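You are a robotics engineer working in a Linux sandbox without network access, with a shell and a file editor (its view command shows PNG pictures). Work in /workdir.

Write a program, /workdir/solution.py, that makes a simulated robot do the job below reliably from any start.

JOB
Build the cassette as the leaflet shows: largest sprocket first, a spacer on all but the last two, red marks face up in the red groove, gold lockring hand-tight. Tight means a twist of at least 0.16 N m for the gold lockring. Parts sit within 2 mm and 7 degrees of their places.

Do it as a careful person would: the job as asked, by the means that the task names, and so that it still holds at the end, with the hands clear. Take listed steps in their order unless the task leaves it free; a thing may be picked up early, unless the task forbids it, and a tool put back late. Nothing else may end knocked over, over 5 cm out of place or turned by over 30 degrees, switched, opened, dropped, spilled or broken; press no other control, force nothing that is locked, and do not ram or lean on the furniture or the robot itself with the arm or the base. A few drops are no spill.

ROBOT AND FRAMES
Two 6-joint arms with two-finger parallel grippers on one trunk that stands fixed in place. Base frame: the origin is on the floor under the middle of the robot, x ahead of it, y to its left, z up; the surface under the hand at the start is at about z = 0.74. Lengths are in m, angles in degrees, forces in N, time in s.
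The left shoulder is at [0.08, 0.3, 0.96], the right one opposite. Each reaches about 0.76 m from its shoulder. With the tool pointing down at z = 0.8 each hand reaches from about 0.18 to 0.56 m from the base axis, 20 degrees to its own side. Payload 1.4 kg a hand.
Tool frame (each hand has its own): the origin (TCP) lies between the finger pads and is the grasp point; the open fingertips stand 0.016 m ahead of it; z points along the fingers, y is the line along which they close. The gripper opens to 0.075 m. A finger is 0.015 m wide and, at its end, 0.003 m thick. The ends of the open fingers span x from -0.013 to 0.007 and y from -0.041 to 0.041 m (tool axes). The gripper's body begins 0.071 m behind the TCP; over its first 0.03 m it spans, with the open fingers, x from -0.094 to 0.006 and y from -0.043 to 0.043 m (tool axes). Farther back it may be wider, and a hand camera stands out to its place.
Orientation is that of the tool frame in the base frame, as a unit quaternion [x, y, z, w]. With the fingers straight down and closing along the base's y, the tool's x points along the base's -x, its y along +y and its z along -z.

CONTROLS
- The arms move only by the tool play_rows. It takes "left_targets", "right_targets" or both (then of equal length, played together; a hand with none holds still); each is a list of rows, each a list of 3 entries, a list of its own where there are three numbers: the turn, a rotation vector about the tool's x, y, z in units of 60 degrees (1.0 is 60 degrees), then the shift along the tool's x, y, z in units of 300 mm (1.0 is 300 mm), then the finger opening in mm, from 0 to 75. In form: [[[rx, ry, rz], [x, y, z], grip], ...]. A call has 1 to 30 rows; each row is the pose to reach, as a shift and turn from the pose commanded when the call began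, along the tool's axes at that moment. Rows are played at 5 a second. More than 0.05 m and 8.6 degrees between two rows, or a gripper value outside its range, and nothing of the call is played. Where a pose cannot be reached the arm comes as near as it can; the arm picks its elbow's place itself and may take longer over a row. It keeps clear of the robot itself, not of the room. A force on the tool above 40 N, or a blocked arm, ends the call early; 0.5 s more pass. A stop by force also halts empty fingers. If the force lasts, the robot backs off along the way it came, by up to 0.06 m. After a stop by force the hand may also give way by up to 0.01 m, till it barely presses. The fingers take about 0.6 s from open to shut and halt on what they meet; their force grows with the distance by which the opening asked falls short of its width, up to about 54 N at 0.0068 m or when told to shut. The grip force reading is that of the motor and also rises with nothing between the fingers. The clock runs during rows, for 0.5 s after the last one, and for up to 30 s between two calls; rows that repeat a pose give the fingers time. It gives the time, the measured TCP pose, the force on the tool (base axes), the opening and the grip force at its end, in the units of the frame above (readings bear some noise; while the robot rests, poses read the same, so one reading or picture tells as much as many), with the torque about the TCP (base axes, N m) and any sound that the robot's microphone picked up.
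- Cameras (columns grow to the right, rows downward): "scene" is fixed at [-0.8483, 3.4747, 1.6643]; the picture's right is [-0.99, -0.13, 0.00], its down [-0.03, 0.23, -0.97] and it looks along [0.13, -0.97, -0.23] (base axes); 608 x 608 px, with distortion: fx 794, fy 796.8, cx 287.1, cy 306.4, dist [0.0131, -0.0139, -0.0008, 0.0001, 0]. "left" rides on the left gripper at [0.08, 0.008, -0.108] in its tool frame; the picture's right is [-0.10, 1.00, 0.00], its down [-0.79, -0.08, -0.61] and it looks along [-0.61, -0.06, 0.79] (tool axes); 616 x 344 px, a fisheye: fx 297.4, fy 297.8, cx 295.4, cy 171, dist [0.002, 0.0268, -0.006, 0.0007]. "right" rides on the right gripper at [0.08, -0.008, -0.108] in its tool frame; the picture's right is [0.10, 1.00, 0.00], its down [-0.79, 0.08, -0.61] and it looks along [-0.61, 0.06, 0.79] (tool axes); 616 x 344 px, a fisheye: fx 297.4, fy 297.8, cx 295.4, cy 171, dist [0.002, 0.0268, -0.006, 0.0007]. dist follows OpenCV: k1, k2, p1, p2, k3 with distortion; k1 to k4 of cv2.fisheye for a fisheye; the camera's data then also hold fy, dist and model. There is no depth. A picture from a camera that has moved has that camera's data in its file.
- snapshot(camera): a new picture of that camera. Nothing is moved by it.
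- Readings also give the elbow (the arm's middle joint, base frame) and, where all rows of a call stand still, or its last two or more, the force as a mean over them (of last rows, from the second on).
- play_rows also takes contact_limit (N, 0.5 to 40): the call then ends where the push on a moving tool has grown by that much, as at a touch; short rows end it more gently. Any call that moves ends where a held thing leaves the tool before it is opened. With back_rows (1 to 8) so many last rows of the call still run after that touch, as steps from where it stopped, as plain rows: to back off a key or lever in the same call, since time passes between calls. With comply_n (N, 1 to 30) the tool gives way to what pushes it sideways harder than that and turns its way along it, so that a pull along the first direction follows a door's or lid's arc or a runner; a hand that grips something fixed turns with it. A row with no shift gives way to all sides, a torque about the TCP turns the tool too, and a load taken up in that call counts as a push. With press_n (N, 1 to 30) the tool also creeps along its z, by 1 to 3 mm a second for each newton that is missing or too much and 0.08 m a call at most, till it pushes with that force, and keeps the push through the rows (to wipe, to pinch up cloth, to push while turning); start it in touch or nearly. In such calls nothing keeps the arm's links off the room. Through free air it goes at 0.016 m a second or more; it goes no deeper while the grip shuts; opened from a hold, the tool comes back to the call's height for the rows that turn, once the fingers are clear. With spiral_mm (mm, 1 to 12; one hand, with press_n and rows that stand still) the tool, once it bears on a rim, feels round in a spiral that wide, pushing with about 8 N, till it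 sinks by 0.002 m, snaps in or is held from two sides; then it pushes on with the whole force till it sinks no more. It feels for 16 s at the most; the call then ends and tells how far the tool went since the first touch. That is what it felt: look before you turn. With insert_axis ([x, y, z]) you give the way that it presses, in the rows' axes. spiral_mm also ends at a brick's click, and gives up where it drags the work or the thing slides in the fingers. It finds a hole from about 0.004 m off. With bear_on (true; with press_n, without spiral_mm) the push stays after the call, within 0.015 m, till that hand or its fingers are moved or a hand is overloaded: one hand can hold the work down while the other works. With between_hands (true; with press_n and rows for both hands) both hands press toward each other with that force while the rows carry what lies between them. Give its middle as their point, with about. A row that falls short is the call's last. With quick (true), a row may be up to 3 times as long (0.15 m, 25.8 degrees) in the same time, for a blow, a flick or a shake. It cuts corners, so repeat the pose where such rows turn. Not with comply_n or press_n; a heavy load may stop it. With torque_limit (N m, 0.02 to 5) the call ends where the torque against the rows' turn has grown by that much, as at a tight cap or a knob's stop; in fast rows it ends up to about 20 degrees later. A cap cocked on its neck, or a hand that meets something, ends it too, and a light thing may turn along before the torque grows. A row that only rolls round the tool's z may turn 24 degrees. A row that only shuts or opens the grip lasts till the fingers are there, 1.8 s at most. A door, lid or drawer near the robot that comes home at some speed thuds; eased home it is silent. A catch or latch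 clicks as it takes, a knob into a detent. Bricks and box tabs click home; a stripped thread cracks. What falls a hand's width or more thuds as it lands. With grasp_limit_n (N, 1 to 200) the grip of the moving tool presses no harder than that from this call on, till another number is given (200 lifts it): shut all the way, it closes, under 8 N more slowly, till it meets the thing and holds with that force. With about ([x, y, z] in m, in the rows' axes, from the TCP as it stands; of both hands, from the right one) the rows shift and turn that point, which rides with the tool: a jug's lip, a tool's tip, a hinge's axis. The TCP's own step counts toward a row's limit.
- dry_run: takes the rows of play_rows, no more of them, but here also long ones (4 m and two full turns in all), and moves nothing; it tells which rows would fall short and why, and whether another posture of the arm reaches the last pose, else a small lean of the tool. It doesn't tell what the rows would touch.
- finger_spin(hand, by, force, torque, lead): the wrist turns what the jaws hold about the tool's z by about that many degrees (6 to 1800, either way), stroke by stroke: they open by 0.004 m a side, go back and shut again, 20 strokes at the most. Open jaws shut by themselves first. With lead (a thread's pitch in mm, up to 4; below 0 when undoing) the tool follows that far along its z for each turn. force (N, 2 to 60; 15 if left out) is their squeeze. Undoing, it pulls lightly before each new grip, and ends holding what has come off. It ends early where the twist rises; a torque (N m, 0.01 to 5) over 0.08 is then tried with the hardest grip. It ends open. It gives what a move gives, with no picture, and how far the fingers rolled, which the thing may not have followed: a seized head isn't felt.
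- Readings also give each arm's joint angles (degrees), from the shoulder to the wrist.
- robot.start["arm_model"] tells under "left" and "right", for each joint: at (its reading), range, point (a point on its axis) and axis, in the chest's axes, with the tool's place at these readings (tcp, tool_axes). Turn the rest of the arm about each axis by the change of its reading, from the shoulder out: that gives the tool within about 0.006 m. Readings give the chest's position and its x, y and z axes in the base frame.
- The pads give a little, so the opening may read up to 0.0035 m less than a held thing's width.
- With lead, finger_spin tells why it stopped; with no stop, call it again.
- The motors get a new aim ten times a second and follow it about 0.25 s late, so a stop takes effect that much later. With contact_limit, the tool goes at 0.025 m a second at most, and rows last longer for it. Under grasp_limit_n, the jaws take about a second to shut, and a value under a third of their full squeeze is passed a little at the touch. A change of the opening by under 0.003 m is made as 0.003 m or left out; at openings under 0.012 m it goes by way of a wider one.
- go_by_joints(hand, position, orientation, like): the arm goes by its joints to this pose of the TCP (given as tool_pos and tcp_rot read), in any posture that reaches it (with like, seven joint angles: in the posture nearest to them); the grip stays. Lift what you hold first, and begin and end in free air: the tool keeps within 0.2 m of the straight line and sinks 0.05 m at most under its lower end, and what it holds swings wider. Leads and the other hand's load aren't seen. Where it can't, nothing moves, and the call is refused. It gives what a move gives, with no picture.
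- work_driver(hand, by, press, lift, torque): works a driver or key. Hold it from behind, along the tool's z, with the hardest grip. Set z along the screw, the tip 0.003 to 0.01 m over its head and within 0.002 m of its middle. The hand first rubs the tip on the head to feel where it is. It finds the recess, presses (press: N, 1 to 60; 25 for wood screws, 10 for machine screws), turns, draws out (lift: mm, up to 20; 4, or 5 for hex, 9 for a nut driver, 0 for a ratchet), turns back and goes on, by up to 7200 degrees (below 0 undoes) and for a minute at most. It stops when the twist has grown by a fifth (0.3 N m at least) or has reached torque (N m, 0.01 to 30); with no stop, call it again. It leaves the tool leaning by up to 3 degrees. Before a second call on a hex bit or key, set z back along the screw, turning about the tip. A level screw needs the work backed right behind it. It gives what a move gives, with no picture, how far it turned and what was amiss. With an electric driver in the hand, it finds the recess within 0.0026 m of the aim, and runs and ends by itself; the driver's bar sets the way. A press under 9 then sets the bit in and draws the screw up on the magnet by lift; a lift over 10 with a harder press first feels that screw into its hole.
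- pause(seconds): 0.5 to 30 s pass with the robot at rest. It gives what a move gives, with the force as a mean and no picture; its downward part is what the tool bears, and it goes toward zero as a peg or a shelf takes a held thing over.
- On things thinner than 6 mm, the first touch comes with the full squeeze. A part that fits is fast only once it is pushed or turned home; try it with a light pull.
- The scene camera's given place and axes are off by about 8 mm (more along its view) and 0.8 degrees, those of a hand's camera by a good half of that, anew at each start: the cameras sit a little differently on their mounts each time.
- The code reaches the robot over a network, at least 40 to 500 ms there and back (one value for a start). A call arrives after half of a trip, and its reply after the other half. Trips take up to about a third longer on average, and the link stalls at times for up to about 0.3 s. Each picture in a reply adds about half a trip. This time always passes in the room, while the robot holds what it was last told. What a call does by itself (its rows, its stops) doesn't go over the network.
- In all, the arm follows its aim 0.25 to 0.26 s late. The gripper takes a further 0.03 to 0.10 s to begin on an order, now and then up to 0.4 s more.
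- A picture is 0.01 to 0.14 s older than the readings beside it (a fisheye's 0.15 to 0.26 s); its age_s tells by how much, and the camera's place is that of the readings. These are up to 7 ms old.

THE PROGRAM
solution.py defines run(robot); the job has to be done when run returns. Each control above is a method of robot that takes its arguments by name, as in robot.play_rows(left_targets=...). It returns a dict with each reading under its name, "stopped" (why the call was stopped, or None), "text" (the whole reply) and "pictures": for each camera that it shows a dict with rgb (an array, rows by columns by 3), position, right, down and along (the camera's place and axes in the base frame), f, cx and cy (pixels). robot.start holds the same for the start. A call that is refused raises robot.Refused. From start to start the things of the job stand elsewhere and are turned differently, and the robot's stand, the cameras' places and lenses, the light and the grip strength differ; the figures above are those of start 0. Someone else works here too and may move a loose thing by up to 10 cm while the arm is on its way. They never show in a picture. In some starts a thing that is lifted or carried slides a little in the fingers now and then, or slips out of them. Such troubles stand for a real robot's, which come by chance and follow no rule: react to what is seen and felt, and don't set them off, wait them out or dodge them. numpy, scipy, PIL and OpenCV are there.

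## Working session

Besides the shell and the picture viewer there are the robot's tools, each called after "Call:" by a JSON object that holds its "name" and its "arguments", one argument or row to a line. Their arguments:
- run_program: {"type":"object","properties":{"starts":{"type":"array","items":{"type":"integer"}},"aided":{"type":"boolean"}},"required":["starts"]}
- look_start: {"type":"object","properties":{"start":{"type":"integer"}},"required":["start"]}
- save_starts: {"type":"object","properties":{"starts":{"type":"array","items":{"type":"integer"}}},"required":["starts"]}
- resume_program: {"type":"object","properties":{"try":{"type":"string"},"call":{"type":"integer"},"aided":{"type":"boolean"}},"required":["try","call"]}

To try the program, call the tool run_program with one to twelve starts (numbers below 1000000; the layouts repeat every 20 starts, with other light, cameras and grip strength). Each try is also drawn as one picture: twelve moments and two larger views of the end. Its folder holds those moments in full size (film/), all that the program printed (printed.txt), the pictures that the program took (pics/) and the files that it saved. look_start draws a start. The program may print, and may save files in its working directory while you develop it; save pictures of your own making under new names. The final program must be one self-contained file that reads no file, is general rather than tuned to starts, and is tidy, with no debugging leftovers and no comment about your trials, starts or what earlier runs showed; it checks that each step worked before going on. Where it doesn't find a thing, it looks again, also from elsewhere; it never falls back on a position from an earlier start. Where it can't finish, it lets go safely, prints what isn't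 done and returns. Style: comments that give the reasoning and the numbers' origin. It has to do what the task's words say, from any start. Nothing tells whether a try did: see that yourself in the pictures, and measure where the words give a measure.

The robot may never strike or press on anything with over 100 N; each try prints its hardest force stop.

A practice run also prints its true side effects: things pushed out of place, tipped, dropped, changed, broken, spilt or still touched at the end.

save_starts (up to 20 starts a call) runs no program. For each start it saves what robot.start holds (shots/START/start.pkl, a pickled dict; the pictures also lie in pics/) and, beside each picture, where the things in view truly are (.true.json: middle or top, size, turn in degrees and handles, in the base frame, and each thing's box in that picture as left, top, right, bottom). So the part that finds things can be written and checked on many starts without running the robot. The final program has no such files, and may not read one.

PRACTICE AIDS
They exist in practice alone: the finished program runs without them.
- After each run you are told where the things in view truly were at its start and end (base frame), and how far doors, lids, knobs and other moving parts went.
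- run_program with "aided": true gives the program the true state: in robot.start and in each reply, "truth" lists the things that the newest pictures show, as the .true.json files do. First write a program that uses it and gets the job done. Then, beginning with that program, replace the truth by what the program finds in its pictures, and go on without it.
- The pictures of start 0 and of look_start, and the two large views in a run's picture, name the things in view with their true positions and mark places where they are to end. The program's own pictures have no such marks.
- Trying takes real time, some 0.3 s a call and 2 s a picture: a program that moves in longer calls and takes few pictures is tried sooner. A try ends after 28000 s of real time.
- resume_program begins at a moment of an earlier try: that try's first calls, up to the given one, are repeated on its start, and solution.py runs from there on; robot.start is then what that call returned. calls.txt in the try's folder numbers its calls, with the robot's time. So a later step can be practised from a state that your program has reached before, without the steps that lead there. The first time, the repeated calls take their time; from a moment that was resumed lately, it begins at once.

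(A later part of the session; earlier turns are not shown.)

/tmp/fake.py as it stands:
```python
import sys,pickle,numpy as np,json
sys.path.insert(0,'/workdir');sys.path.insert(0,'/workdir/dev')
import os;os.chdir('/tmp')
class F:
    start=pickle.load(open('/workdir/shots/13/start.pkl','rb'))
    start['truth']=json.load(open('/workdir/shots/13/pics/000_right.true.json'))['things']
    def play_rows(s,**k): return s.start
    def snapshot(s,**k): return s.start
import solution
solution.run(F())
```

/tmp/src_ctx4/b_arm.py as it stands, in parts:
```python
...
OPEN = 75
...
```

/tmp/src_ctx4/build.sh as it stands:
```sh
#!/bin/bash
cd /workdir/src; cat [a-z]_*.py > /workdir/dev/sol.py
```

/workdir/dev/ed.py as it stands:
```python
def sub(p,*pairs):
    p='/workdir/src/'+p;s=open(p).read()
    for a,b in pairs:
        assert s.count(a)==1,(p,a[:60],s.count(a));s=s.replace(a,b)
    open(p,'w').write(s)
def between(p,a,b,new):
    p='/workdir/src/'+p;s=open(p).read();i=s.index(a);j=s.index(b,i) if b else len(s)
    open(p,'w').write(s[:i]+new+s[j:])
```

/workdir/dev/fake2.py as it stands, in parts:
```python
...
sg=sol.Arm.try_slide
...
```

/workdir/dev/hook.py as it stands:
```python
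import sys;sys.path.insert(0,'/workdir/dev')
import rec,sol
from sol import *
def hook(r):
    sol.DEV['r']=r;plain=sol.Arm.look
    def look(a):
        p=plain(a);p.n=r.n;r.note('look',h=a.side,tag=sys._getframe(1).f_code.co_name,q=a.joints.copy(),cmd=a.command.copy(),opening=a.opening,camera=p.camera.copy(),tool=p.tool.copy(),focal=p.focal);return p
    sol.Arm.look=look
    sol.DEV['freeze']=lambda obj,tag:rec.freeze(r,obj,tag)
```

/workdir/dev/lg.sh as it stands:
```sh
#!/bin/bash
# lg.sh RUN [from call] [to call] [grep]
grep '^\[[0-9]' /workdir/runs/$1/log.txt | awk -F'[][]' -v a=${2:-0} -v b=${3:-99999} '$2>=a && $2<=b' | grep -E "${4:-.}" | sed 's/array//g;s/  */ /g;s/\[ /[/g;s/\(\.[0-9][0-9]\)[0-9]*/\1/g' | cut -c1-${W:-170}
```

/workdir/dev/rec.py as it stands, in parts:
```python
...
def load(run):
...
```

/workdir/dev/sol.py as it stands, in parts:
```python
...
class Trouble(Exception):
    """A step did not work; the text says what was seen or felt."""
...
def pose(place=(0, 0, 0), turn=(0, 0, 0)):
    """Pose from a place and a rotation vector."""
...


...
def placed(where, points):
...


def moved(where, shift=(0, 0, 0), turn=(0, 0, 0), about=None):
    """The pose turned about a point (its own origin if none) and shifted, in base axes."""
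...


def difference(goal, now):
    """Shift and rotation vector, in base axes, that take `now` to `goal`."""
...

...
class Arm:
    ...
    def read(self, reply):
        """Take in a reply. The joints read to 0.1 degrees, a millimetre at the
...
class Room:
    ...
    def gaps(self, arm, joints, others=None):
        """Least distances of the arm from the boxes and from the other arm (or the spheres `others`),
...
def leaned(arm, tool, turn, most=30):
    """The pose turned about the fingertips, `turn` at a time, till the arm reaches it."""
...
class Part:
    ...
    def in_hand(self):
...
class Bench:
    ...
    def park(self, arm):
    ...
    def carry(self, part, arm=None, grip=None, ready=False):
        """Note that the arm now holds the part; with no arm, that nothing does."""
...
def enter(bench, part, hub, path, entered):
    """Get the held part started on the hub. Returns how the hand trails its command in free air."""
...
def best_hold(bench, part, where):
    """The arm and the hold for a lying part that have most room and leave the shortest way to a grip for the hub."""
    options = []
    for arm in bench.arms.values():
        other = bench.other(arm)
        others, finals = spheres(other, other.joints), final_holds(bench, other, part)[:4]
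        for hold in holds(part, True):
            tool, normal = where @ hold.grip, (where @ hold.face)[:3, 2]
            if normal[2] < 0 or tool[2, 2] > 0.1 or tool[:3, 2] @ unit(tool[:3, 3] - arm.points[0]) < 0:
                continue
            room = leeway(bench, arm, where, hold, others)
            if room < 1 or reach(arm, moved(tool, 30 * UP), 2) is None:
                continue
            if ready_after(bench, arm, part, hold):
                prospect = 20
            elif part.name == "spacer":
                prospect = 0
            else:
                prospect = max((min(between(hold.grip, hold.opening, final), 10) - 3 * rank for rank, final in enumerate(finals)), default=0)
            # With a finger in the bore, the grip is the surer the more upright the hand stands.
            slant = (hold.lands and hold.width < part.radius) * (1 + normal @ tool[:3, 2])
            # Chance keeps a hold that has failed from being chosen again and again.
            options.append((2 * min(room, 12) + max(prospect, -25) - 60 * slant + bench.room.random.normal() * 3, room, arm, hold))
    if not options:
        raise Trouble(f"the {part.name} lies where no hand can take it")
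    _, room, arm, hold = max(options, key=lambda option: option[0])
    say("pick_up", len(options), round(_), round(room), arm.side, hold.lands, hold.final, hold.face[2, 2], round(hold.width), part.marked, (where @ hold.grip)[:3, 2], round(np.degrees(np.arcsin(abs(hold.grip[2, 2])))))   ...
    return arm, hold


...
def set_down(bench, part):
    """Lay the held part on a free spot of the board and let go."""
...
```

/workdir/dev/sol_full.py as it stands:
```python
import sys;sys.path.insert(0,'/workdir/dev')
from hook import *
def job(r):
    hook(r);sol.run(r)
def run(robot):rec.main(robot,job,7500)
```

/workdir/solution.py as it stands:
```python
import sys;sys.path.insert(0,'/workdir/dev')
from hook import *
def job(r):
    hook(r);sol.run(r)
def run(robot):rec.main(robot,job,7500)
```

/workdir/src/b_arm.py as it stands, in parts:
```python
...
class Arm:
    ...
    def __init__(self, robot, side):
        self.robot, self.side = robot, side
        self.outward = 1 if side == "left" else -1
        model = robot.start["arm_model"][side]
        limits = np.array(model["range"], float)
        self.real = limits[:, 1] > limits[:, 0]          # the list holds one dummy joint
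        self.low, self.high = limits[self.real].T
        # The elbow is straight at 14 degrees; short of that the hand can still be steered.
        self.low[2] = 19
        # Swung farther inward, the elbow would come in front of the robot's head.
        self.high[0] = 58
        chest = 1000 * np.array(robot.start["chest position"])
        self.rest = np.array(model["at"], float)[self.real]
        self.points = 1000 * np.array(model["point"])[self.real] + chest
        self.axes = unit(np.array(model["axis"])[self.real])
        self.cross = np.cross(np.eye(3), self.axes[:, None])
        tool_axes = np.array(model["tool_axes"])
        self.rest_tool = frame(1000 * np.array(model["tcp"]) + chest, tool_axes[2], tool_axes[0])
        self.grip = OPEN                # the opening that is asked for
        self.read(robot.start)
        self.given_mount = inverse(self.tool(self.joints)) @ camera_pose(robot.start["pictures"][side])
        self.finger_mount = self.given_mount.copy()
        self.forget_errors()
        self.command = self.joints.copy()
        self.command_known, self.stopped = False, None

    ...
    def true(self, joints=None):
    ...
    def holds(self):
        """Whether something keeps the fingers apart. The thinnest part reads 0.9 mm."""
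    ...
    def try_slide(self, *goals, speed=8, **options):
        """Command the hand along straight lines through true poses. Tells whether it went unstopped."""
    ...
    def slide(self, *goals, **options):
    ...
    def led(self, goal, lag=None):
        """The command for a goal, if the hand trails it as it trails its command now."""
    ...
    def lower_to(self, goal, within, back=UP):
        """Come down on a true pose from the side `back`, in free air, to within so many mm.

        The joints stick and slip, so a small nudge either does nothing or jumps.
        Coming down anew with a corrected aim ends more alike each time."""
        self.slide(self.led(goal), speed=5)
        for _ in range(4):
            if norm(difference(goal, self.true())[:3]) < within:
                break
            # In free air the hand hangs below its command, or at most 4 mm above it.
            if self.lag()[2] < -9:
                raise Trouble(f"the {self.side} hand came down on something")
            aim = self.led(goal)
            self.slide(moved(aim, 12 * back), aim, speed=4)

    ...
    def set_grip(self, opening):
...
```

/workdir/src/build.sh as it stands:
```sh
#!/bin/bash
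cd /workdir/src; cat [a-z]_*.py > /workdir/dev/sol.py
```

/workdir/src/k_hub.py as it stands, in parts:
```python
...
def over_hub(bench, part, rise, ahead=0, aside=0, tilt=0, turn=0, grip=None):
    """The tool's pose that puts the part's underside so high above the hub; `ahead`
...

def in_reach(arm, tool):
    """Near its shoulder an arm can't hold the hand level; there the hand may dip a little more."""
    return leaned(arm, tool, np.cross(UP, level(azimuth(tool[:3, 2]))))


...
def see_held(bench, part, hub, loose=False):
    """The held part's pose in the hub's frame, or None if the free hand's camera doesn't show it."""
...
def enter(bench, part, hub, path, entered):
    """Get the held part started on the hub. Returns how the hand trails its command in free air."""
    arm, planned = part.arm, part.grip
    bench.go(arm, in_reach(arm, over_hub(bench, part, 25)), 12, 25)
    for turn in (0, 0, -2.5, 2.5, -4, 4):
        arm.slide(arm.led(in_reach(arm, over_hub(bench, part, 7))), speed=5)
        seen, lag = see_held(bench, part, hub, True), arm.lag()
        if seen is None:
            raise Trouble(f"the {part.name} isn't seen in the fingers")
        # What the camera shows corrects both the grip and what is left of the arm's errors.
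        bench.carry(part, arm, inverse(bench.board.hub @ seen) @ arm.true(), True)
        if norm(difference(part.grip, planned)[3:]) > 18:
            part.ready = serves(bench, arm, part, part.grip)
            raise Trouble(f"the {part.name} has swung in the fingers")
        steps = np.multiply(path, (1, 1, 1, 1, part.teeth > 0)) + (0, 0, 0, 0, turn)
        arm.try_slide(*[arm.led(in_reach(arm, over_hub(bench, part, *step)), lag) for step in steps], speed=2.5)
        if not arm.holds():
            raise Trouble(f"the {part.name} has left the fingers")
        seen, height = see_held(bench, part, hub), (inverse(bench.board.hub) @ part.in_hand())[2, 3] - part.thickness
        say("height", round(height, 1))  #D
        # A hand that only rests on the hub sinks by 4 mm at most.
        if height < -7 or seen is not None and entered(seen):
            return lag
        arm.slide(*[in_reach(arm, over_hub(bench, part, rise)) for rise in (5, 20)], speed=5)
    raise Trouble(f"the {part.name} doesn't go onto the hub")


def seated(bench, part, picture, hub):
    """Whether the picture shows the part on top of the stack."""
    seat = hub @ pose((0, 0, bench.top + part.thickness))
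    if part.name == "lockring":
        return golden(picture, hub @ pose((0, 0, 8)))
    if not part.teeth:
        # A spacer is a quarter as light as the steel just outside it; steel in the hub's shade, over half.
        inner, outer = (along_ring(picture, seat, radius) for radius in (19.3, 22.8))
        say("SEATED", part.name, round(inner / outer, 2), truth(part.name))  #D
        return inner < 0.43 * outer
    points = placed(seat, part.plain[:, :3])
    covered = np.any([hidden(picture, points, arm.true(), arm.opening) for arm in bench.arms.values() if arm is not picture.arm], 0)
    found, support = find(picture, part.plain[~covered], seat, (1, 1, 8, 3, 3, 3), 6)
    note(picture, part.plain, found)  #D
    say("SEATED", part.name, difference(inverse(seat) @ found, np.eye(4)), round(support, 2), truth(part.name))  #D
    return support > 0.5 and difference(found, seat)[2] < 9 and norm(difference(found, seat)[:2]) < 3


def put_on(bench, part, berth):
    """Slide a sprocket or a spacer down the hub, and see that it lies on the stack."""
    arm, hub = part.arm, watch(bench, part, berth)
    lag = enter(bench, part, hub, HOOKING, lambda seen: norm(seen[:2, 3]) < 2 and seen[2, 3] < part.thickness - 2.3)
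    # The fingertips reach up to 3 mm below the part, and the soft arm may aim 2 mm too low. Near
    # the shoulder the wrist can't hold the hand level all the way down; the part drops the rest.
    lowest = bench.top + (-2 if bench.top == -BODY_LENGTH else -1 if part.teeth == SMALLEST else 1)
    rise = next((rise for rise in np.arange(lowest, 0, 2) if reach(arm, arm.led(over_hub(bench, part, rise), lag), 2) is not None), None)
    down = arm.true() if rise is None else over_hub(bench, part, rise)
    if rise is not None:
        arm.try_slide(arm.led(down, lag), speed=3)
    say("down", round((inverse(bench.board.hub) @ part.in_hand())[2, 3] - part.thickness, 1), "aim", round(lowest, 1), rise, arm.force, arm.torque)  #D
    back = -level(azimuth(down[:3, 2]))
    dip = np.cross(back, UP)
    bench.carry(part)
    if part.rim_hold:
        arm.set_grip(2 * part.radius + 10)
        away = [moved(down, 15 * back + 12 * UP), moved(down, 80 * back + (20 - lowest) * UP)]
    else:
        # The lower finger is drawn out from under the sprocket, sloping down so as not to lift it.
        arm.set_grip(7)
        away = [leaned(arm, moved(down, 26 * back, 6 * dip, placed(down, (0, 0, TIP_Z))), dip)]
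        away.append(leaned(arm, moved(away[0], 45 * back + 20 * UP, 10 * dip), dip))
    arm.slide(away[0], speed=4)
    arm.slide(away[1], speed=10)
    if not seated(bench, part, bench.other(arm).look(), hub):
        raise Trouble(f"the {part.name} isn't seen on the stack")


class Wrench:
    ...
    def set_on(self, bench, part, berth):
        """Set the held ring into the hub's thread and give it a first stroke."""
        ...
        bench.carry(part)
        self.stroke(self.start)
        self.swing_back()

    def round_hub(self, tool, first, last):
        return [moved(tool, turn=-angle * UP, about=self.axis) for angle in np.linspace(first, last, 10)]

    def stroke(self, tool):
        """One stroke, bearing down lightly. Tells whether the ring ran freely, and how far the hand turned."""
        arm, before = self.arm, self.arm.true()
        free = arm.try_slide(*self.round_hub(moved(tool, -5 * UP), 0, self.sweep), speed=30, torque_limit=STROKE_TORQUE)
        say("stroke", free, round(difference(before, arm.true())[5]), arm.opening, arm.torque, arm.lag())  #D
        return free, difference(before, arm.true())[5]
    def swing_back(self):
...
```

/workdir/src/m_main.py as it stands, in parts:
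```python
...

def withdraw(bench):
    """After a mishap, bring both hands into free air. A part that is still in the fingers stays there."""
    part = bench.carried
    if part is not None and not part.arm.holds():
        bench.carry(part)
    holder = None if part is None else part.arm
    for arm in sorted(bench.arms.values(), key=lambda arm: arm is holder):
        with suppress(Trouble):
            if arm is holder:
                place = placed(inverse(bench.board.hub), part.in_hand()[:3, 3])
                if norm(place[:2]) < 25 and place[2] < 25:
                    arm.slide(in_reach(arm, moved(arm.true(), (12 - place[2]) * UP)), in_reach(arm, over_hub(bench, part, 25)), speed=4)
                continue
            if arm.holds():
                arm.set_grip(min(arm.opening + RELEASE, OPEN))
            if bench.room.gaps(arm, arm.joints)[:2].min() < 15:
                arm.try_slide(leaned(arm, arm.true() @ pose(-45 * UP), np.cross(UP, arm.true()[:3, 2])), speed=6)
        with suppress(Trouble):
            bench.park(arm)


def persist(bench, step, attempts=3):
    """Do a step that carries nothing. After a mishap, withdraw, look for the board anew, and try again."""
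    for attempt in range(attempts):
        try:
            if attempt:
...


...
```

```bash
cd /workdir; W=200 dev/lg.sh 030_start78 0 9999 | tail -42; grep -h "held\|height" runs/025_start56/log.txt | tail -4 | cut -c1-220
```

```text
[257] route 3 163 134 [46.04 46.66 999. ]
[259] see_hub [0.39 -1.11 0.57 -0.14 -0.04 -0.4 ] 0.49 0.44 -0.2
[259] route 2 176 161 [-15.6 35.87 999. ]
[263] refind 16 13.3 7 [-0.05 -0.62 0. 0. 0. 0. ]
[263] TROUBLE the hub wasn't seen ('TRUE', [498.0, -30.0, 924.0], -142.0, 0)
[265] STATE t265
[265] route 2 106 98 [8.07 122.56 9.93]
[266] NEWKEY heard thud
[266] STOPPED stopped in row 15 (left hand): the held thing left the tool; the commanded pose is now the measured one time: 807.3
[266] TROUBLE the left hand was stopped on its way: stopped in row 15 (left hand): the held thing left the tool; the commanded pose is now the measured one ('TRUE', [498.0, -30.0, 924.0], -142.0, 0)
[266] route 2 125 122 [22.88 129.11 999. ]
[268] STATE t268
[268] scan [368.76 -272.83 750.99] 0 267
[270] spotted 0.34 [0.05 -0.01 1. 568.51 -301.63 753.09]
[270] scan [568.51 -301.63 753.09] 1 154
[270] route 2 85 72 [24.19 529.73 999. ]
[272] close 0.1 [0.02 0.03 1. 578.9 -296.32 767.89] ('TRUE', [400.0, -238.0, 780.0], 145.0, 103)
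[272] scan [363.17 -112.93 750.99] 1 270
[272] route 3 126 67 [22.47 418.39 999. ]
[274] spotted 0.45 [0.07 0.28 0.96 521.86 -52.65 752.2 ]
[274] scan [521.86 -52.65 752.2 ] 9 171
[274] route 3 78 67 [22. 413.26 999. ]
[276] close 0.03 [0.15 0.33 0.93 514.89 -59.94 757.11] ('TRUE', [400.0, -238.0, 780.0], 145.0, 103)
[276] scan [528.66 -267.25 750.99] 0 268
[276] route 2 49 43 [22.13 414.96 999. ]
[278] spotted 0.34 [-0.13 0. 0.99 405.44 -216.53 772.53]
[278] scan [405.44 -216.53 772.53] 2 196
[278] route 3 61 47 [22.21 527. 999. ]
[280] close 0.27 [-0.19 0.04 0.98 415.88 -212.4 764.76] ('TRUE', [400.0, -238.0, 780.0], 145.0, 103)
[280] scan [523.07 -107.34 750.99] 1 271
[280] route 2 75 62 [19.81 445.13 999. ]
[282] spotted 0.37 [-0.05 -0.16 0.99 578.29 -320.98 750.34]
[282] scan [578.29 -320.98 750.34] 1 160
[284] close 0.21 [-0.03 -0.24 0.97 582.08 -330.66 759.14] ('TRUE', [400.0, -238.0, 780.0], 145.0, 103)
[285] scan [356.89 66.96 750.99] 0 271
[287] spotted 0.8 [-0.16 -0.14 0.98 491.13 98.95 765.9 ]
[287] scan [491.13 98.95 765.9 ] 2 209
[289] close 0.69 [-0.04 -0.42 0.91 491.02 100.45 775.11] None
[289] evenness 0.43
[290] TROUBLE the lockring lies where no hand can take it None
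[290] STATE t290
[290] STATE after lockring
[444] held [ 0.36  0.18  0.52  0.97 -0.95  0.  ] 0.81 kin [-1.38  3.    0.42 -0.27 -0.58 -0.01] [2.3 2.2 2.5]
[444] height 0.1
[531] STOPPED stopped in row 29 (right hand): the held thing left the tool; the commanded pose is now the measured one time: 1267.1
[619] STOPPED stopped in row 6 (right hand): the held thing left the tool; the commanded pose is now the measured one time: 1494.7
```

```bash
cd /workdir; W=200 dev/lg.sh 030_start78 200 258; W=200 dev/lg.sh 025_start56 436 660 | cut -c1-170 | head -90
```

```text
[200] held [1.77 -2.44 3.76 0.6 -2.15 -2.63] 0.59 kin [0.68 1.15 0.46 1.09 0.57 0.05] [8.1 -2.8 -3.9]
[200] height 3.3
[203] held [1.83 -2.59 3.38 -0.35 0.26 -0.16] 0.58 kin [0.16 0.14 -0.59 -0.07 -0.04 0. ] [5.9 -4.2 -4.7]
[206] held [0.38 -2.63 3.88 -0.27 -1.34 2.16] 0.58 kin [0.27 0.32 0.65 0.57 1.24 0.01] [6.6 -4.4 -2.9]
[206] height 3.2
[209] held [1.28 -2.6 3.06 -0.11 0.18 -0.33] 0.55 kin [-0.02 0.23 -0.21 0.37 -0.15 0. ] [1.2 1.5 -4.8]
[212] held [0.2 -2.61 3.5 0.03 -0.83 -4.29] 0.53 kin [0.78 0.72 0.42 0.45 1.46 0.01] [6.6 -3.4 -3.3]
[212] height 3.1
[215] held [1.01 -2.54 2.9 0.4 0.38 -0.31] 0.61 kin [-0.27 -0.11 -0.36 0.79 -0.09 -0. ] [5.2 -3.5 -4. ]
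[218] held [-0.91 -2.97 3.3 0.26 -1.68 3.92] 0.51 kin [0.34 0.17 0.56 0.3 0.75 0.01] [6.9 -3. -3.4]
[218] height 2.7
[219] TROUBLE the lockring doesn't go onto the hub ('TRUE', [498.0, -30.0, 924.0], -139.0, 0)
[219] route 2 177 173 [56.72 36.1 999. ]
[221] STATE t221
[221] watch [12.16 55.23 42.06 59.72 62.9 112.46] 24 183
[221] route 2 175 174 [63.1 35.83 999. ]
[223] see_hub [-2.26 -2.27 0.58 -0.15 -0.13 0.04] 0.62 0.59 -2.7
[223] route 3 176 157 [30.79 38.79 999. ]
[227] refind 17 14.4 8 [-3.87 0.24 0. 0. 0. 0.66]
[227] watch [12.28 54.86 49.95 51.63 51.69 113.93] 25 176
[227] route 3 199 127 [52.86 37.43 999. ]
[230] see_hub [0.83 -0.63 0.65 -0.04 -0.17 -0.47] 0.51 0.44 -0.9
[230] route 2 177 156 [8.02 39.02 999. ]
[235] refind 16 13.5 7 [-0.38 0.08 0. 0. 0. 0. ]
[235] watch [12.28 56.41 39.67 66.62 65.95 111.04] 25 171
[235] route 3 187 129 [50.88 36.34 999. ]
[238] see_hub [-0.11 -1.22 -0.79 -0.62 -0.48 -0.18] 0.6 0.59 -2.3
[238] route 3 182 160 [13.45 36.89 999. ]
[242] refind 15 12.4 7 [-0.49 -0.42 0. 0. 0. 0. ]
[242] TROUBLE the hub wasn't seen ('TRUE', [498.0, -30.0, 924.0], -142.0, 0)
[244] STATE t244
[244] watch [10.89 57.29 41.4 67.88 59.44 113.7 ] 30 173
[244] route 3 181 177 [51.25 38.68 999. ]
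[246] see_hub [0.73 -0.81 0.37 0.04 0.13 -0.59] 0.52 0.41 -0.0
[246] route 2 191 159 [8.51 37.54 999. ]
[251] refind 15 12.5 7 [0.24 0.35 0. 0. 0. 0. ]
[251] watch [11.08 56.67 42.62 62.29 55.76 114.5 ] 28 185
[251] route 3 162 131 [20.96 37.12 999. ]
[253] see_hub [1.08 -1.51 0.91 -0.1 -0.17 -0.58] 0.49 0.38 -0.6
[253] route 3 184 159 [20.02 37.64 999. ]
[257] refind 17 14.4 8 [-0. 0.47 0. 0. 0. 0. ]
[257] watch [10.89 60.27 46.66 51.85 42.17 111.94] 31 170
[257] route 3 163 134 [46.04 46.66 999. ]
[436] see_hub [1.62 2.9 -0.53 0.3 0.83 0.33] 0.56 1.0 0.1
[436] route 3 198 171 [26.6 22.33]
[441] held [1.17 -0.91 3.44 -0.12 0.37 0.4 ] 0.81 kin [2.26 -2.67 -0.34 -0.42 -0.09 0.01] [0.2 -0.5 -0.2]
[444] held [0.36 0.18 0.52 0.97 -0.95 0. ] 0.81 kin [-1.38 3. 0.42 -0.27 -0.58 -0.01] [2.3 2.2 2.5]
[444] height 0.1
[448] stroke True 131 34.8 [0.24 -0.29 0.05] [1.58 2.5 -5.77 0.22 -0.17 -0.03]
[453] touch [4.11 3.04 5.57 1.35 -2.13 0.03] [0.6 0.1 3.8] [-3.72 -3.15 -12.53 -1.32 1.68 -0.24]
[462] regrip 35.4 [0.01 0.04 -1.8 -0.12 -0.22 -0.25]
[465] stroke True 130 35.4 [0.15 -0.22 0.06] [1.16 2.5 -3.1 -0.05 -0.24 -0.26]
[471] regrip 35.4 [0.88 -0.48 -0.52 0.01 -0.37 0.03]
[474] stroke True 131 35.4 [0.14 -0.13 0.02] [0.26 2.99 -3.98 -0.41 -0.26 -0.06]
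[480] regrip 35.7 [0.79 -0.87 -0.53 -0.39 -0.41 -0.01]
[483] stroke True 131 35.4 [0.09 -0.03 0.03] [0.67 2.68 -4.08 -0.19 -0.15 -0.35]
[489] regrip 35.2 [0.4 0.14 1.54 0.03 -0.3 -0.04]
[492] stroke True 130 35.0 [-0.22 0.16 0.07] [-0.12 2.92 -6.26 0.48 0.5 -0.9 ]
[500] regrip 35.9 [0.78 0.01 -1.09 0.02 -0.07 0.37]
[503] stroke True 131 35.5 [-0.01 0.03 0.03] [-0.13 2.87 -3.85 0.02 0.21 -0.37]
[509] regrip 35.7 [0.7 -0.67 -0.08 -0.42 -0.32 0.01]
[512] stroke True 131 35.5 [0.11 -0.07 0.09] [0.38 2.57 -4.81 0.18 -0.11 -0.36]
[520] regrip 35.9 [0.87 -0.38 -0.42 -0.11 -0.38 0.4 ]
[523] stroke True 131 35.5 [-0.04 0.07 0.05] [-0.32 3.27 -4.21 0.3 0.1 -0.47]
[529] regrip 35.4 [0.22 0.02 1.68 0.2 -0.44 0.32]
[531] STOPPED stopped in row 29 (right hand): the held thing left the tool; the commanded pose is now the measured one time: 1267.1
[531] stroke False 95 0.0 [0.01 -0.03 0.02] [0. 0. 0. 0. 0. 0.]
[537] touch [-0.77 -0.26 2.36 0.55 -0.36 0.04] [1.4 -0.8 2.6] [1.58 -0.36 -7.02 -0.58 -0.09 -0.1 ]
[540] descent 3.21 {'name': 'gold lockring', 'centre': [0.50, -0.03, 0.92], 'size': [0.03, 0.03, 0.01], 'yaw': -108.0, 'tilt': 0, 'foot_top_z': [0.91, 0.92]}
[546] regrip 34.8 [0.79 0.14 -0.31 0.04 -0.43 0.09]
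[548] twist [-0.07 0.16 0.06] [1.2 0.9 1.6] 2.4 34.8
[549] twist [0.02 0.01 0.01] [1.5 0. -0.4] 4.9 34.8
[550] twist [0.12 -0.04 0.03] [1.2 -1. 0.3] 6.8 34.8
[551] twist [0.02 -0.07 0.03] [0.4 1.2 0.1] 9.6 34.8
[552] twist [0.05 -0.06 0. ] [2.2 0.2 0.7] 12.1 34.8
[553] twist [0.04 0. 0.04] [1.8 0.1 -0.9] 14.6 34.8
[554] twist [0.06 0. 0.11] [-3.1 -1.3 0.5] 17.4 34.8
[555] twist [0.03 0.02 0.04] [2.5 0. 0.4] 19.9 34.8
[560] regrip 0.0 [-1.29 3.03 6.16 1.09 -0.83 0.4 ]
[565] regrip 37.19 [0.93 -0.02 -1.7 0.03 -0.38 -0.3 ]
[568] stroke True 131 35.4 [0.08 -0.06 0.01] [-0.78 4.47 -3.7 0.47 0.1 0.49]
[574] regrip 35.0 [1.13 -0.03 0.78 -0.08 -0.45 -0.17]
[577] stroke True 130 35.0 [0.05 0.01 0.02] [0.88 2.98 -5.31 0.13 -0.07 -0.36]
[583] regrip 35.0 [1.04 -1.24 0.26 -0.32 -0.75 -0.14]
[586] stroke True 130 35.0 [-0.08 0.1 0.03] [1.37 2.77 -4.7 0.17 -0.03 -0.7 ]
[594] regrip 35.4 [0.59 0.05 1.05 0.06 -0.26 0.09]
[597] stroke True 131 35.2 [0.05 -0.06 0.05] [0.09 2.87 -5.37 0.25 0.15 -0.46]
[607] regrip 35.4 [0.58 -0.08 1.75 0. -0.13 0.15]
[610] stroke True 130 35.2 [-0.21 0.19 0.07] [0.22 2.05 -6.87 0.52 0.35 -0.78]
[616] regrip 35.7 [0.42 -0.17 1.5 -0.11 -0.45 0.29]
[619] STOPPED stopped in row 6 (right hand): the held thing left the tool; the commanded pose is now the measured one time: 1494.7
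[619] stroke False 121 0.0 [-0.05 -0.02 0. ] [0. 0. 0. 0. 0. 0.]
[625] touch [2.82 1.3 0.3 0.96 -0.92 -0.1 ] [1.9 0.4 2. ] [-1.81 -1.62 -6.47 -0.81 0.68 -0.09]
[628] descent 5.26 {'name': 'gold lockring', 'centre': [0.50, -0.03, 0.91], 'size': [0.03, 0.03, 0.01], 'yaw': -161.0, 'tilt': 0, 'foot_top_z': [0.91, 0.92]}
[632] regrip 35.0 [1.21 -1.04 0.36 -0.2 0. -0.2 ]
[634] twist [-0.01 0.05 0.08] [0.9 -0.1 0.5] 1.3 35.0
[635] twist [0.04 0.01 0.15] [1.4 -1.2 -0.2] 3.8 35.0
[636] twist [0.01 0.01 0.19] [1.2 -0.5 0.8] 5.8 35.0
[637] twist [0.02 0.02 0.36] [1.5 0.3 0.7] 7.8 34.8
[638] twist [-0.01 0.07 0.61] [1.9 -1.6 1.1] 9.8 35.0
[641] STATE ring
```

```bash
cd /workdir; W=200 dev/lg.sh 030_start78 150 200; for r in 67 68 69 70 71 72 73 74 75 76 77; do grep -q "lockring" runs/030_start$r/log.txt && { echo == $r; W=150 dev/lg.sh 030_start$r 0 9999 "watch|held|height|stroke|TROUBLE" | tail -7; }; done
```

```text
[150] STATE t150
[150] scan [366.66 -111.45 750.99] 0 269
[152] spotted 0.87 [0.02 -0.29 0.96 339.87 -16.15 762.51]
[153] scan [339.87 -16.15 762.51] 1 185
[155] close 0.76 [-0.12 -0.35 0.93 337.98 -21.99 765.3 ] ('TRUE', [338.0, -27.0, 765.0], 136.0, 156)
[155] evenness 0.15
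[156] pick_up 59 28 15 right True False -1.0 True [0.05 0.58 -0.81] [0.79 2.95 -16.64]
[158] approach 0.54 [1.43 8.9 -5.15 2. 2.19 1.08]
[165] taken 35.4 38.6 60.4 [2.21 1.85 1.5 0.18 0.17 -0.33]
[166] meeting 1 5 5999 -20.98
[167] hand_over right True True 1.0 15 [0.35 0.85 -0.41 344.9 76.2 945.89] [0.43 0.89 -0.16] [0.16 -0.98 -0.15]
[169] approach 0.52 [-4.77 -6.59 -6.4 -3.78 1.35 -0.21]
[170] meeting 1 4 5999 -21.84
[171] hand_over right True True 1.0 15 [0.19 0.95 -0.25 416.75 -12.07 946.31] [0.42 0.91 -0.02] [-0.04 -0.87 -0.5 ]
[173] approach 0.55 [1.64 1.24 2.95 -0.17 -0.05 -0.35]
[176] taken 37.3 38.6 59.7 [-0.46 0.85 0.73 -0. -0.04 -0.06]
[179] watch [12.1 58.77 39.12 60.24 59.75 107.95] 24 169
[181] see_hub [-0.66 -0.51 0.45 -0.09 -0.19 0.14] 0.71 0.88 -1.7
[181] route 2 136 134 [14.19 29.46 23. ]
[185] held [-3.77 -5.04 4.39 0.17 2.26 -0.11] 0.43 kin [-2.96 -5.48 0.01 -0.31 1.85 0.01] [1.6 -1.8 0.3]
[188] held [1.04 -1.37 1.58 0.2 -3.79 -0.36] 0.57 kin [2.58 2.13 -1.01 0.34 -1.61 0.02] [3. -3. 0.1]
[188] height 2.6
[191] held [2.4 -2.44 3.6 0.71 -0.04 -0.21] 0.66 kin [3.06 -0.2 -0.47 0.99 -0.95 -0.01] [2.4 -0.2 -4.9]
[194] held [2.39 -2.39 3.84 0.75 -1.59 0.58] 0.47 kin [-0.05 0.69 -0.09 1.55 1.06 0.06] [5.9 -3.3 -2.1]
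[194] height 3.9
[197] held [2.37 -2.5 3.7 -0.11 0.79 0.35] 0.62 kin [-0.24 0.1 -1.03 0.48 0.4 -0.01] [5.1 -3.1 -3.1]
[200] held [1.77 -2.44 3.76 0.6 -2.15 -2.63] 0.59 kin [0.68 1.15 0.46 1.09 0.57 0.05] [8.1 -2.8 -3.9]
[200] height 3.3
== 67
[165] held [1.01 -1.73 5.77 -2.09 1.19 0.03] 0.56 kin [1.57 -1.01 0.84 -1.71 0.57 0.01] [-0.2 -0.1 0.7]
[168] held [-0.51 3.07 -0.57 1.31 -0.06 0.47] 0.5 kin [-1.43 3.28 0.88 -0.18 0.68 0.02] [1. 0.5 1.1]
[168] height -1.4
[171] held [-1.86 0.29 4.27 -2.15 -0.82 -0.07] 0.52 kin [-0.8 0.83 -0.04 -2.06 -1.72 0.02] [1.6 -0.4 -0.2]
[174] held [-1.57 0.29 -1.78 1.79 -2.06 -1.77] 0.37 kin [-2.25 2.1 0.1 0.9 -1.49 -0.01] [0.2 1.2 1.5]
[174] height -1.9
[178] stroke True 133 33.0 [-0.02 -0.04 -0.01] [-2.18 -0.58 -3. -0.51 0.4 0.05]
== 68
[169] TROUBLE the left hand was stopped on its way: stopped in row 16 (left hand): the held thing left the tool; the commanded pose is now the measure
[194] watch [17.42 62.33 37.77 54.07 52.87 108.91] 30 164
[200] watch [17.67 60.46 32.79 63. 60.44 110.36] 26 180
[206] held [-5.13 -6.42 3.5 -0.76 -0.89 0. ] 0.46 kin [-5.62 -7.47 -0.59 -1.29 -1.01 -0.02] [0.9 -1.3 -0.1]
[209] held [0.9 -1.02 1.04 -0.29 -1.29 0.15] 0.58 kin [2.12 1.25 0.04 -0.15 0.31 -0.01] [2.9 -0.6 0.6]
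[209] height 1.0
[213] stroke True 119 35.0 [0.06 -0.02 0.05] [0.63 -9.65 -5.99 -1.32 -0.04 -1.59]
== 75
[117] TROUBLE the right hand was stopped on its way: the other arm is too near ('TRUE', [356.0, -72.0, 764.0], -90.0, 0)
[143] TROUBLE injected drop ('TRUE', [356.0, -72.0, 764.0], -90.0, 0)
[166] watch [11.3 60.53 33.42 64.92 53.2 106.83] 21 191
[172] held [-1.77 -1.35 6.45 1.9 0.8 -0. ] 0.62 kin [-1.73 -1.39 -0.04 1.59 0.54 0. ] [-0.6 0.5 -0.4]
[175] held [0.55 -0.78 0.89 -0.28 -3.38 0.71] 0.64 kin [-0.07 1.46 -0.64 0.3 -1.08 0.03] [3.4 -2.4 2.4]
[175] height 1.5
[178] stroke True 108 35.1 [-0.02 0.1 -0.02] [0.18 1.11 -6.34 0.87 -0.05 -0.37]
```

```bash
cd /workdir; cat > /tmp/a.py <<'E'
import sys;sys.path.insert(0,'dev')
import rec,numpy as np
for run,h,a,b in (('030_start78','left',183,197),('030_start67','left',163,176),('030_start67','right',163,176)):
    D=rec.load(run);print(run,h)
    for n in range(a,b):
        name,kw,r=D['log'][n]
        if h+'_targets' in kw:print(n,len(kw[h+'_targets']),np.round(1000*np.array(r[h+'_tool_pos']),1),r[h+'_contact_force'],r[h+'_opening'])
E
python /tmp/a.py
```

```text
030_start78 left
183 2 [490.8 -42.9 968.7] [-0.7, -0.5, 0.5] 0.0373
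184 6 [490.8 -40.7 950.7] [1.6, -1.8, 0.3] 0.0373
186 30 [494.2 -36.6 949. ] [2.1, -2.4, 1.1] 0.0371
187 7 [492.  -38.9 949.1] [3.0, -3.0, 0.1] 0.0371
189 10 [493.8 -37.5 950.2] [1.3, 1.1, -5.3] 0.0366
190 3 [493.7 -37.7 950.5] [2.4, -0.2, -4.9] 0.0368
192 30 [493.7 -37.8 951.2] [5.0, -4.3, 0.3] 0.0354
193 6 [493.1 -38.1 950.7] [5.9, -3.3, -2.1] 0.0355
195 10 [494.6 -37.4 951.7] [4.4, -4.0, -5.5] 0.0354
196 3 [494.  -37.7 951.6] [5.1, -3.1, -3.1] 0.0354
030_start67 left
030_start67 right
163 10 [498.  -39.9 966.7] [-1.3, -1.0, -0.5] 0.033
164 6 [497.2 -40.1 950.3] [-0.2, -0.1, 0.7] 0.033
166 30 [496.9 -37.  942.5] [-0.3, 0.1, 1.7] 0.033
167 6 [496.4 -39.5 942.4] [1.0, 0.5, 1.1] 0.033
169 10 [496.  -38.9 966.3] [-2.3, -1.0, -0.6] 0.033
170 6 [494.8 -39.4 948.5] [1.6, -0.4, -0.2] 0.033
172 30 [496.5 -38.  941.9] [1.2, 1.1, 2.2] 0.033
173 7 [496.7 -42.1 941.9] [0.2, 1.2, 1.5] 0.033
175 6 [497.  -39.5 942.1] [-1.3, -0.5, 0.7] 0.033
```

```bash
cd /workdir/dev; cat > /tmp/e.py <<'E'
from ed import *
sub('b_arm.py',('''        # Swung farther inward, the elbow would come in front of the robot's head.
        self.high[0] = 58
''',''))
sub('k_hub.py',
('''def in_reach(arm, tool):''','''def above_hub(bench, part):
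    """Where the middle of a held part's underside is, in the hub's frame, going by the arm's readings."""
    return placed(inverse(bench.board.hub) @ part.in_hand(), (0, 0, -part.thickness))


def in_reach(arm, tool):'''),
('''        seen, height = see_held(bench, part, hub), (inverse(bench.board.hub) @ part.in_hand())[2, 3] - part.thickness
        say("height", round(height, 1))  #D
        # A hand that only rests on the hub sinks by 4 mm at most.
        if height < -7 or seen is not None and entered(seen):
            return lag
        arm.slide(*[in_reach(arm, over_hub(bench, part, rise)) for rise in (5, 20)], speed=5)
''','''        seen = see_held(bench, part, hub)
        say("height", above_hub(bench, part))  #D
        # A hand that only rests on the hub sinks by 4 mm at most.
        if above_hub(bench, part)[2] < -7 or seen is not None and entered(seen):
            return lag
        arm.slide(*[arm.led(in_reach(arm, over_hub(bench, part, rise)), lag) for rise in (5, 20)], speed=5)
        say("raised", above_hub(bench, part), arm.force)  #D
        if above_hub(bench, part)[2] < 7:
            return lag                  # it doesn't come away, so it has caught after all
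'''),
('''    say("down", round((inverse(bench.board.hub) @ part.in_hand())[2, 3] - part.thickness, 1), "aim"''','''    say("down", above_hub(bench, part)[2].round(1), "aim"'''),
('''        bench.carry(part)
        self.stroke(self.start)
        self.swing_back()
''','''        self.stroke(self.start)
        # Aiming 18 mm higher is a pull of about 4 N, well under the weight of the hub.
        turned = arm.true()
        arm.slide(moved(turned, 18 * UP), speed=5)
        say("pulled", difference(arm.true(), turned), arm.force)  #D
        if difference(arm.true(), turned)[2] > 7:
            raise Trouble("the lockring hasn't caught the thread")
        arm.slide(turned)
        bench.carry(part)
        self.swing_back()
'''),
('return support > 0.5 and difference(found, seat)','return support > 0.46 and difference(found, seat)'))
between('m_main.py','def withdraw(bench):','def persist(','''def withdraw(bench):
    """After a mishap, bring both hands into free air. A part stays in the fingers unless the hub holds on to it."""
    def on_hub():
        return norm(above_hub(bench, part)[:2]) < 25 and above_hub(bench, part)[2] < 8

    part = bench.carried
    if part is not None and part.arm.holds() and on_hub():
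        with suppress(Trouble):
            arm, height = part.arm, above_hub(bench, part)[2]
            arm.slide(*[in_reach(arm, moved(arm.true(), (rise - height) * UP)) for rise in (10, 28)], speed=4)
    if part is not None and (not part.arm.holds() or on_hub()):
        bench.carry(part)
    holder = None if part is None else part.arm
    for arm in sorted(bench.arms.values(), key=lambda arm: arm is holder):
        with suppress(Trouble):
            if arm is holder:
                continue
            if arm.holds():
                arm.set_grip(min(arm.opening + RELEASE, OPEN))
            if bench.room.gaps(arm, arm.joints)[:2].min() < 15:
                arm.try_slide(leaned(arm, arm.true() @ pose(-45 * UP), np.cross(UP, arm.true()[:3, 2])), speed=6)
            bench.park(arm)


''')
sub('m_main.py',('''            for _ in range(4):
                if not part.ready:
                    hand_over''','''            if part.name == "spacer" and not part.ready:
                # It is too slight for two hands; from a free spot it can be taken in a better way.
                set_down(bench, part)
                continue
            for _ in range(4):
                if not part.ready:
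                    hand_over'''))
E
python /tmp/e.py; grep -n "def withdraw" -A28 ../src/m_main.py; cat fake2.py | head -60
```

```text
12:def withdraw(bench):
13-    """After a mishap, bring both hands into free air. A part that is still in the fingers stays there."""
14-    part = bench.carried
15-    if part is not None and not part.arm.holds():
16-        bench.carry(part)
17-    holder = None if part is None else part.arm
18-    for arm in sorted(bench.arms.values(), key=lambda arm: arm is holder):
19-        with suppress(Trouble):
20-            if arm is holder:
21-                place = placed(inverse(bench.board.hub), part.in_hand()[:3, 3])
22-                if norm(place[:2]) < 25 and place[2] < 25:
23-                    arm.slide(in_reach(arm, moved(arm.true(), (12 - place[2]) * UP)), in_reach(arm, over_hub(bench, part, 25)), speed=4)
24-                continue
25-            if arm.holds():
26-                arm.set_grip(min(arm.opening + RELEASE, OPEN))
27-            if bench.room.gaps(arm, arm.joints)[:2].min() < 15:
28-                arm.try_slide(leaned(arm, arm.true() @ pose(-45 * UP), np.cross(UP, arm.true()[:3, 2])), speed=6)
29-        with suppress(Trouble):
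30-            bench.park(arm)
31-
32-
33-def persist(bench, step, attempts=3):
34-    """Do a step that carries nothing. After a mishap, withdraw, look for the board anew, and try again."""
35-    for attempt in range(attempts):
36-        try:
37-            if attempt:
38-                bench.refind_board(*bench.arms.values())
39-            return step()
40-        except Trouble as trouble:
"""Fake robot with stubbed vision for offline checks of solution.py: fake2.py LAYOUT"""
import sys,os;sys.path[:0]=['/workdir','/workdir/dev']
from fake import *;import sol,solution
from dbg import LAY,RACK
if hasattr(solution,'Bench') and solution.Bench is not sol.Bench:sol=solution
L=sys.argv[1] if len(sys.argv)>1 else 'C';H=np.r_[LAY[L],0.];B=[]
def init(s,A,P):
    s.hub=pose(H+(0,0,919));s.marks={t:np.array([x,y,z+20.7-919]) for t,(x,y,z) in RACK.items()};s.lockring=np.array([-145,-42,768-919.]);s.triangle=np.array([-40,0,-151.])
    s.pegs=[np.array([x,y,-153.5]) for x,y in[(x,y) for x in(-155,-80,-5) for y in(122,-122)]+[(-145,42)]];B.append(s)
sol.Board.__init__=init;sol.Board.refind=lambda s,p:True;sol.Board.see_hub=lambda s,p:s.hub
sol.matched=lambda p,o,g,s:(1-abs(g[2,3]-767)/100,g);sol.find_mount=lambda *a:1;sol.find=lambda p,o,g,*a,**k:(g,1.);sol.fit=lambda v,g,*a,**k:(g,1.)
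M12=[18.4];S=[0];TOP=[0]
sg=sol.Arm.try_slide
def sg2(a,*g,**k):
    if len(g)==12:M12[0]=-18.4
    r=sg(a,*g,**k)
    if 'torque_limit' in k:S[0]+=1;return S[0]<5
    return r
sol.Arm.try_slide=sg2
se=sol.seated;sol.seated=lambda *a:(se(*a),True)[1]
ft=sol.Wrench.feel_top;sol.Wrench.feel_top=lambda s:moved(ft(s),-S[0]*UP)
sol.Picture.red_spots=lambda p:[(p.project(placed(B[0].hub,m)),np.zeros(3)) for m in list(B[0].marks.values())+[B[0].pegs[-1]+(M12[0],0,1.5)]]
F=Fake(13);rep=F.rep;W=dict(left=1.4,right=1.4)
def rep2():
    r=rep()
    for h in F.g:
        g=F.g[h];T=F.cmd[h]
        if g>1:W[h]=None
        elif W[h] is None:W[h]=(1.4 if T[2,3]>790 else 13) if abs(T[1,3]-H[1])>160 else 36
        r[h+'_opening']=((g+3 if 30<g<40 else g) if g>1 else W[h])/1000;r[h+'_finger_force']=30*(r[h+'_opening']*1000>g+.5)
        r[h+'_ft_torque']=[0,0,.5*(S[0]>4)]
    return r
F.rep=rep2
os.chdir('/tmp');solution.run(F)Traceback (most recent call last):
  File "/tmp/e.py", line 1, in <module>
    from ed import *
ModuleNotFoundError: No module named 'ed'
```

```bash
cd /workdir/dev; python - <<'E'
s=open('/tmp/e.py').read()
s=s.replace('''    holder = None if part is None else part.arm
    for arm in sorted(bench.arms.values(), key=lambda arm: arm is holder):
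        with suppress(Trouble):
            if arm is holder:
                continue
''','''    for arm in bench.arms.values():
        if part is not None and arm is part.arm:
            continue
        with suppress(Trouble):
''').replace('''speed=6)
            bench.park(arm)''','''speed=6)
        with suppress(Trouble):
            bench.park(arm)''')
open('/tmp/e.py','w').write(s)
E
PYTHONPATH=/workdir/dev python /tmp/e.py && ../src/build.sh && cp sol_full.py ../solution.py && cd .. && for L in A B C D; do timeout 280 python dev/fake2.py $L 2>&1 | tail -3; cp /tmp/log.txt /tmp/log$L.txt; done
```

```text
Trying again: the lockring hasn't caught the thread.
Stopped: the lockring couldn't be put on. Not done: the lockring.
calls 618 real 61 cpu 60
Trying again: the lockring hasn't caught the thread.
Stopped: the lockring couldn't be put on. Not done: the lockring.
calls 560 real 62 cpu 60
Trying again: the lockring hasn't caught the thread.
Stopped: the lockring couldn't be put on. Not done: the lockring.
calls 612 real 62 cpu 61
Trying again: the lockring hasn't caught the thread.
Stopped: the lockring couldn't be put on. Not done: the lockring.
calls 564 real 59 cpu 58
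```

```bash
cd /workdir; python - <<'E'
s=open('dev/fake2.py').read()
s=s.replace("    r=sg(a,*g,**k)\n","    if sys._getframe(2).f_code.co_name=='set_on' and k.get('speed')==5:return True\n    r=sg(a,*g,**k)\n")
open('dev/fake2.py','w').write(s)
E
(for L in A B; do timeout 280 python dev/fake2.py $L 2>&1 | tail -2; grep -c . /tmp/log.txt; grep "watch" /tmp/log.txt | awk '{print $(NF-1),$NF}' | tr '\n' ';'; done); cat dev/fake5.py
```

```text
The cassette is built and its lockring is tight.
calls 498 real 23 cpu 23
232
1 204;22 158;1 209;12 190;0 200;22 159;2 193;11 195;1 183;23 157;3 169;11 190;1 179;25 155;17 195;The cassette is built and its lockring is tight.
calls 439 real 24 cpu 24
219
0 185;21 158;1 209;11 192;1 192;22 162;1 189;13 186;2 189;22 159;1 179;11 205;2 182;22 160;16 196;"""offline geometry test of pick_up / hand_over: fake5.py LAYOUT seed count [teeth list]"""
import sys,os,time;sys.path[:0]=['/workdir','/workdir/dev']
from fake import *;import sol
from dbg import LAY,RACK
np.set_printoptions(suppress=True,linewidth=220,precision=2)
L=sys.argv[1];H=np.r_[LAY[L],0.];H[0]=502;rng=np.random.default_rng(int(sys.argv[2]));V=os.environ.get('V')
def init(s,A=None,P=None):
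    s.hub=pose(H+(0,0,919));s.marks={t:np.array([x,y,z+20.7-919]) for t,(x,y,z) in RACK.items()};s.lockring=np.array([-145,-42,768-919.]);s.triangle=np.array([-40,0,-151.])
    s.pegs=[np.array([x,y,-153.5]) for x,y in[(x,y) for x in(-155,-80,-5) for y in(122,-122)]+[(-145,42)]]
sol.Board.__init__=init;sol.Board.see_hub=lambda s,p:s.hub
sol.sighted=lambda b,p,part,f,*a:(1.,f);sol.with_mark=lambda p,part,f:None
ap=sol.approach
def ap2(b,a,part,w,h,span):
    a.grip=h.opening;b.go(a,w@h.steps[0],12);Wd[a.side]=h.width
    if h.face[2,2]>0:part.marked=True
    return w
sol.approach=ap2
if V:sol.say=print
Wd=dict(left=0,right=0)
for it in range(int(sys.argv[3])):
    F=Fake(13);rep=F.rep
    def rep2(F=F,rep=rep):
        r=rep()
        for h in F.g:r[h+'_opening']=max(F.g[h],Wd[h])/1000;r[h+'_finger_force']=30*(Wd[h]>F.g[h])
        return r
    F.rep=rep2;Wd.update(left=0,right=0)
    b=sol.Bench(F);b.board=sol.Board();b.leaflet=b.board.hub@pose(LEAFLET_FOOT,(0,29,0))
    t=int(rng.choice(eval(sys.argv[4]) if len(sys.argv)>4 else RACKED+(12,)));part=sprocket(t) if t>1 else (spacer,lockring)[t]()
    b.racked={n for n in RACKED if n<t};b.top=-35+4.8*len([n for n in RACKED if n>t]);b.furnish()
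    for a in b.arms.values():a.slide(moved(a.true(),(-40,0,90)),speed=30);b.park(a)
    for _ in range(1000):
        tilt=rng.choice([0,0,0,8,15,25,45]) if t>12 else 0;down=rng.random()<.5 and t!=0
        w=b.floor()@pose(np.r_[rng.uniform((-170,-290),(70,290)),1.8+part.radius*np.sin(np.radians(tilt))],tilt*level(rng.uniform(0,360)))@pose(turn=rng.uniform(0,360)*UP)
        if t==1:w=moved(w,3*UP if down else 10*UP)
        if t==12:w=moved(w,3*UP)
        pts=placed(w,np.vstack([r*level(np.arange(0,360,10)) for r in np.arange(0,part.radius+4,4)]));bx=b.room.boxes.pop('board');g=b.room.from_boxes((pts,np.zeros(len(pts))));b.room.boxes['board']=bx
        if g>.01:break
    if down:w=w@part.flip;part.marked=not part.teeth
    t0=time.time();log=[]
    try:
        pick_up(b,part,w);log.append(f'{part.arm.side[0]} {time.time()-t0:.0f}s')
        for _ in range(4):
            if not part.ready:hand_over(b,part);log.append(f'{part.arm.side[0]} {time.time()-t0:.0f}s')
        if part.ready:
            watch(b,part,28);b.go(part.arm,over_hub(b,part,25),12);log.append(f'ok {azimuth(part.grip[:3,2]):.0f} {norm(difference(part.grip,usual_grip(b,part.arm,part))[3:]):.0f}')
        if it%4==0:set_down(b,part);log.append('down')
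    except Trouble as e:
        log.append('TROUBLE '+str(e))
        if 'no hand' in str(e):
            print('  normal',w[:3,2]*np.sign(w[2,2]));R=[]
            for a in b.arms.values():
                for h in holds(part):
                    if (w@h.face)[2,2]<0:continue
                    Q=[reach(a,w@st,2.5) for st in h.steps]
                    if Q[-1] is None:continue
                    o=[]
                    for q in Q:
                        if q is None:o.append('X');continue
                        own=spheres(a,q,None,h.opening);BX=b.room.boxes;G={}
                        for k in BX:b.room.boxes={k:BX[k]};G[k]=b.room.from_boxes(own,h.lands)
                        b.room.boxes=BX;k=min(G,key=G.get);o.append((k,round(G[k])))
                    R.append((o[-1][1],a.side[0],h.lands,o))
            for x in sorted(R,key=lambda x:-x[0])[:3]:print('  ',len(R),x)
    print(t,'tilt',tilt,'down' if down else 'up',placed(inverse(b.board.hub),w[:3,3])[:2].round(),log,flush=True)
```

```bash
cd /workdir; (for L in C D; do timeout 280 python dev/fake2.py $L 2>&1 | tail -2; done)
cat solution.py
```

```text
The cassette is built and its lockring is tight.
calls 484 real 27 cpu 27
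The cassette is built and its lockring is tight.
calls 440 real 23 cpu 23
import sys;sys.path.insert(0,'/workdir/dev')
from hook import *
def job(r):
    hook(r);sol.run(r)
def run(robot):rec.main(robot,job,7500)
```

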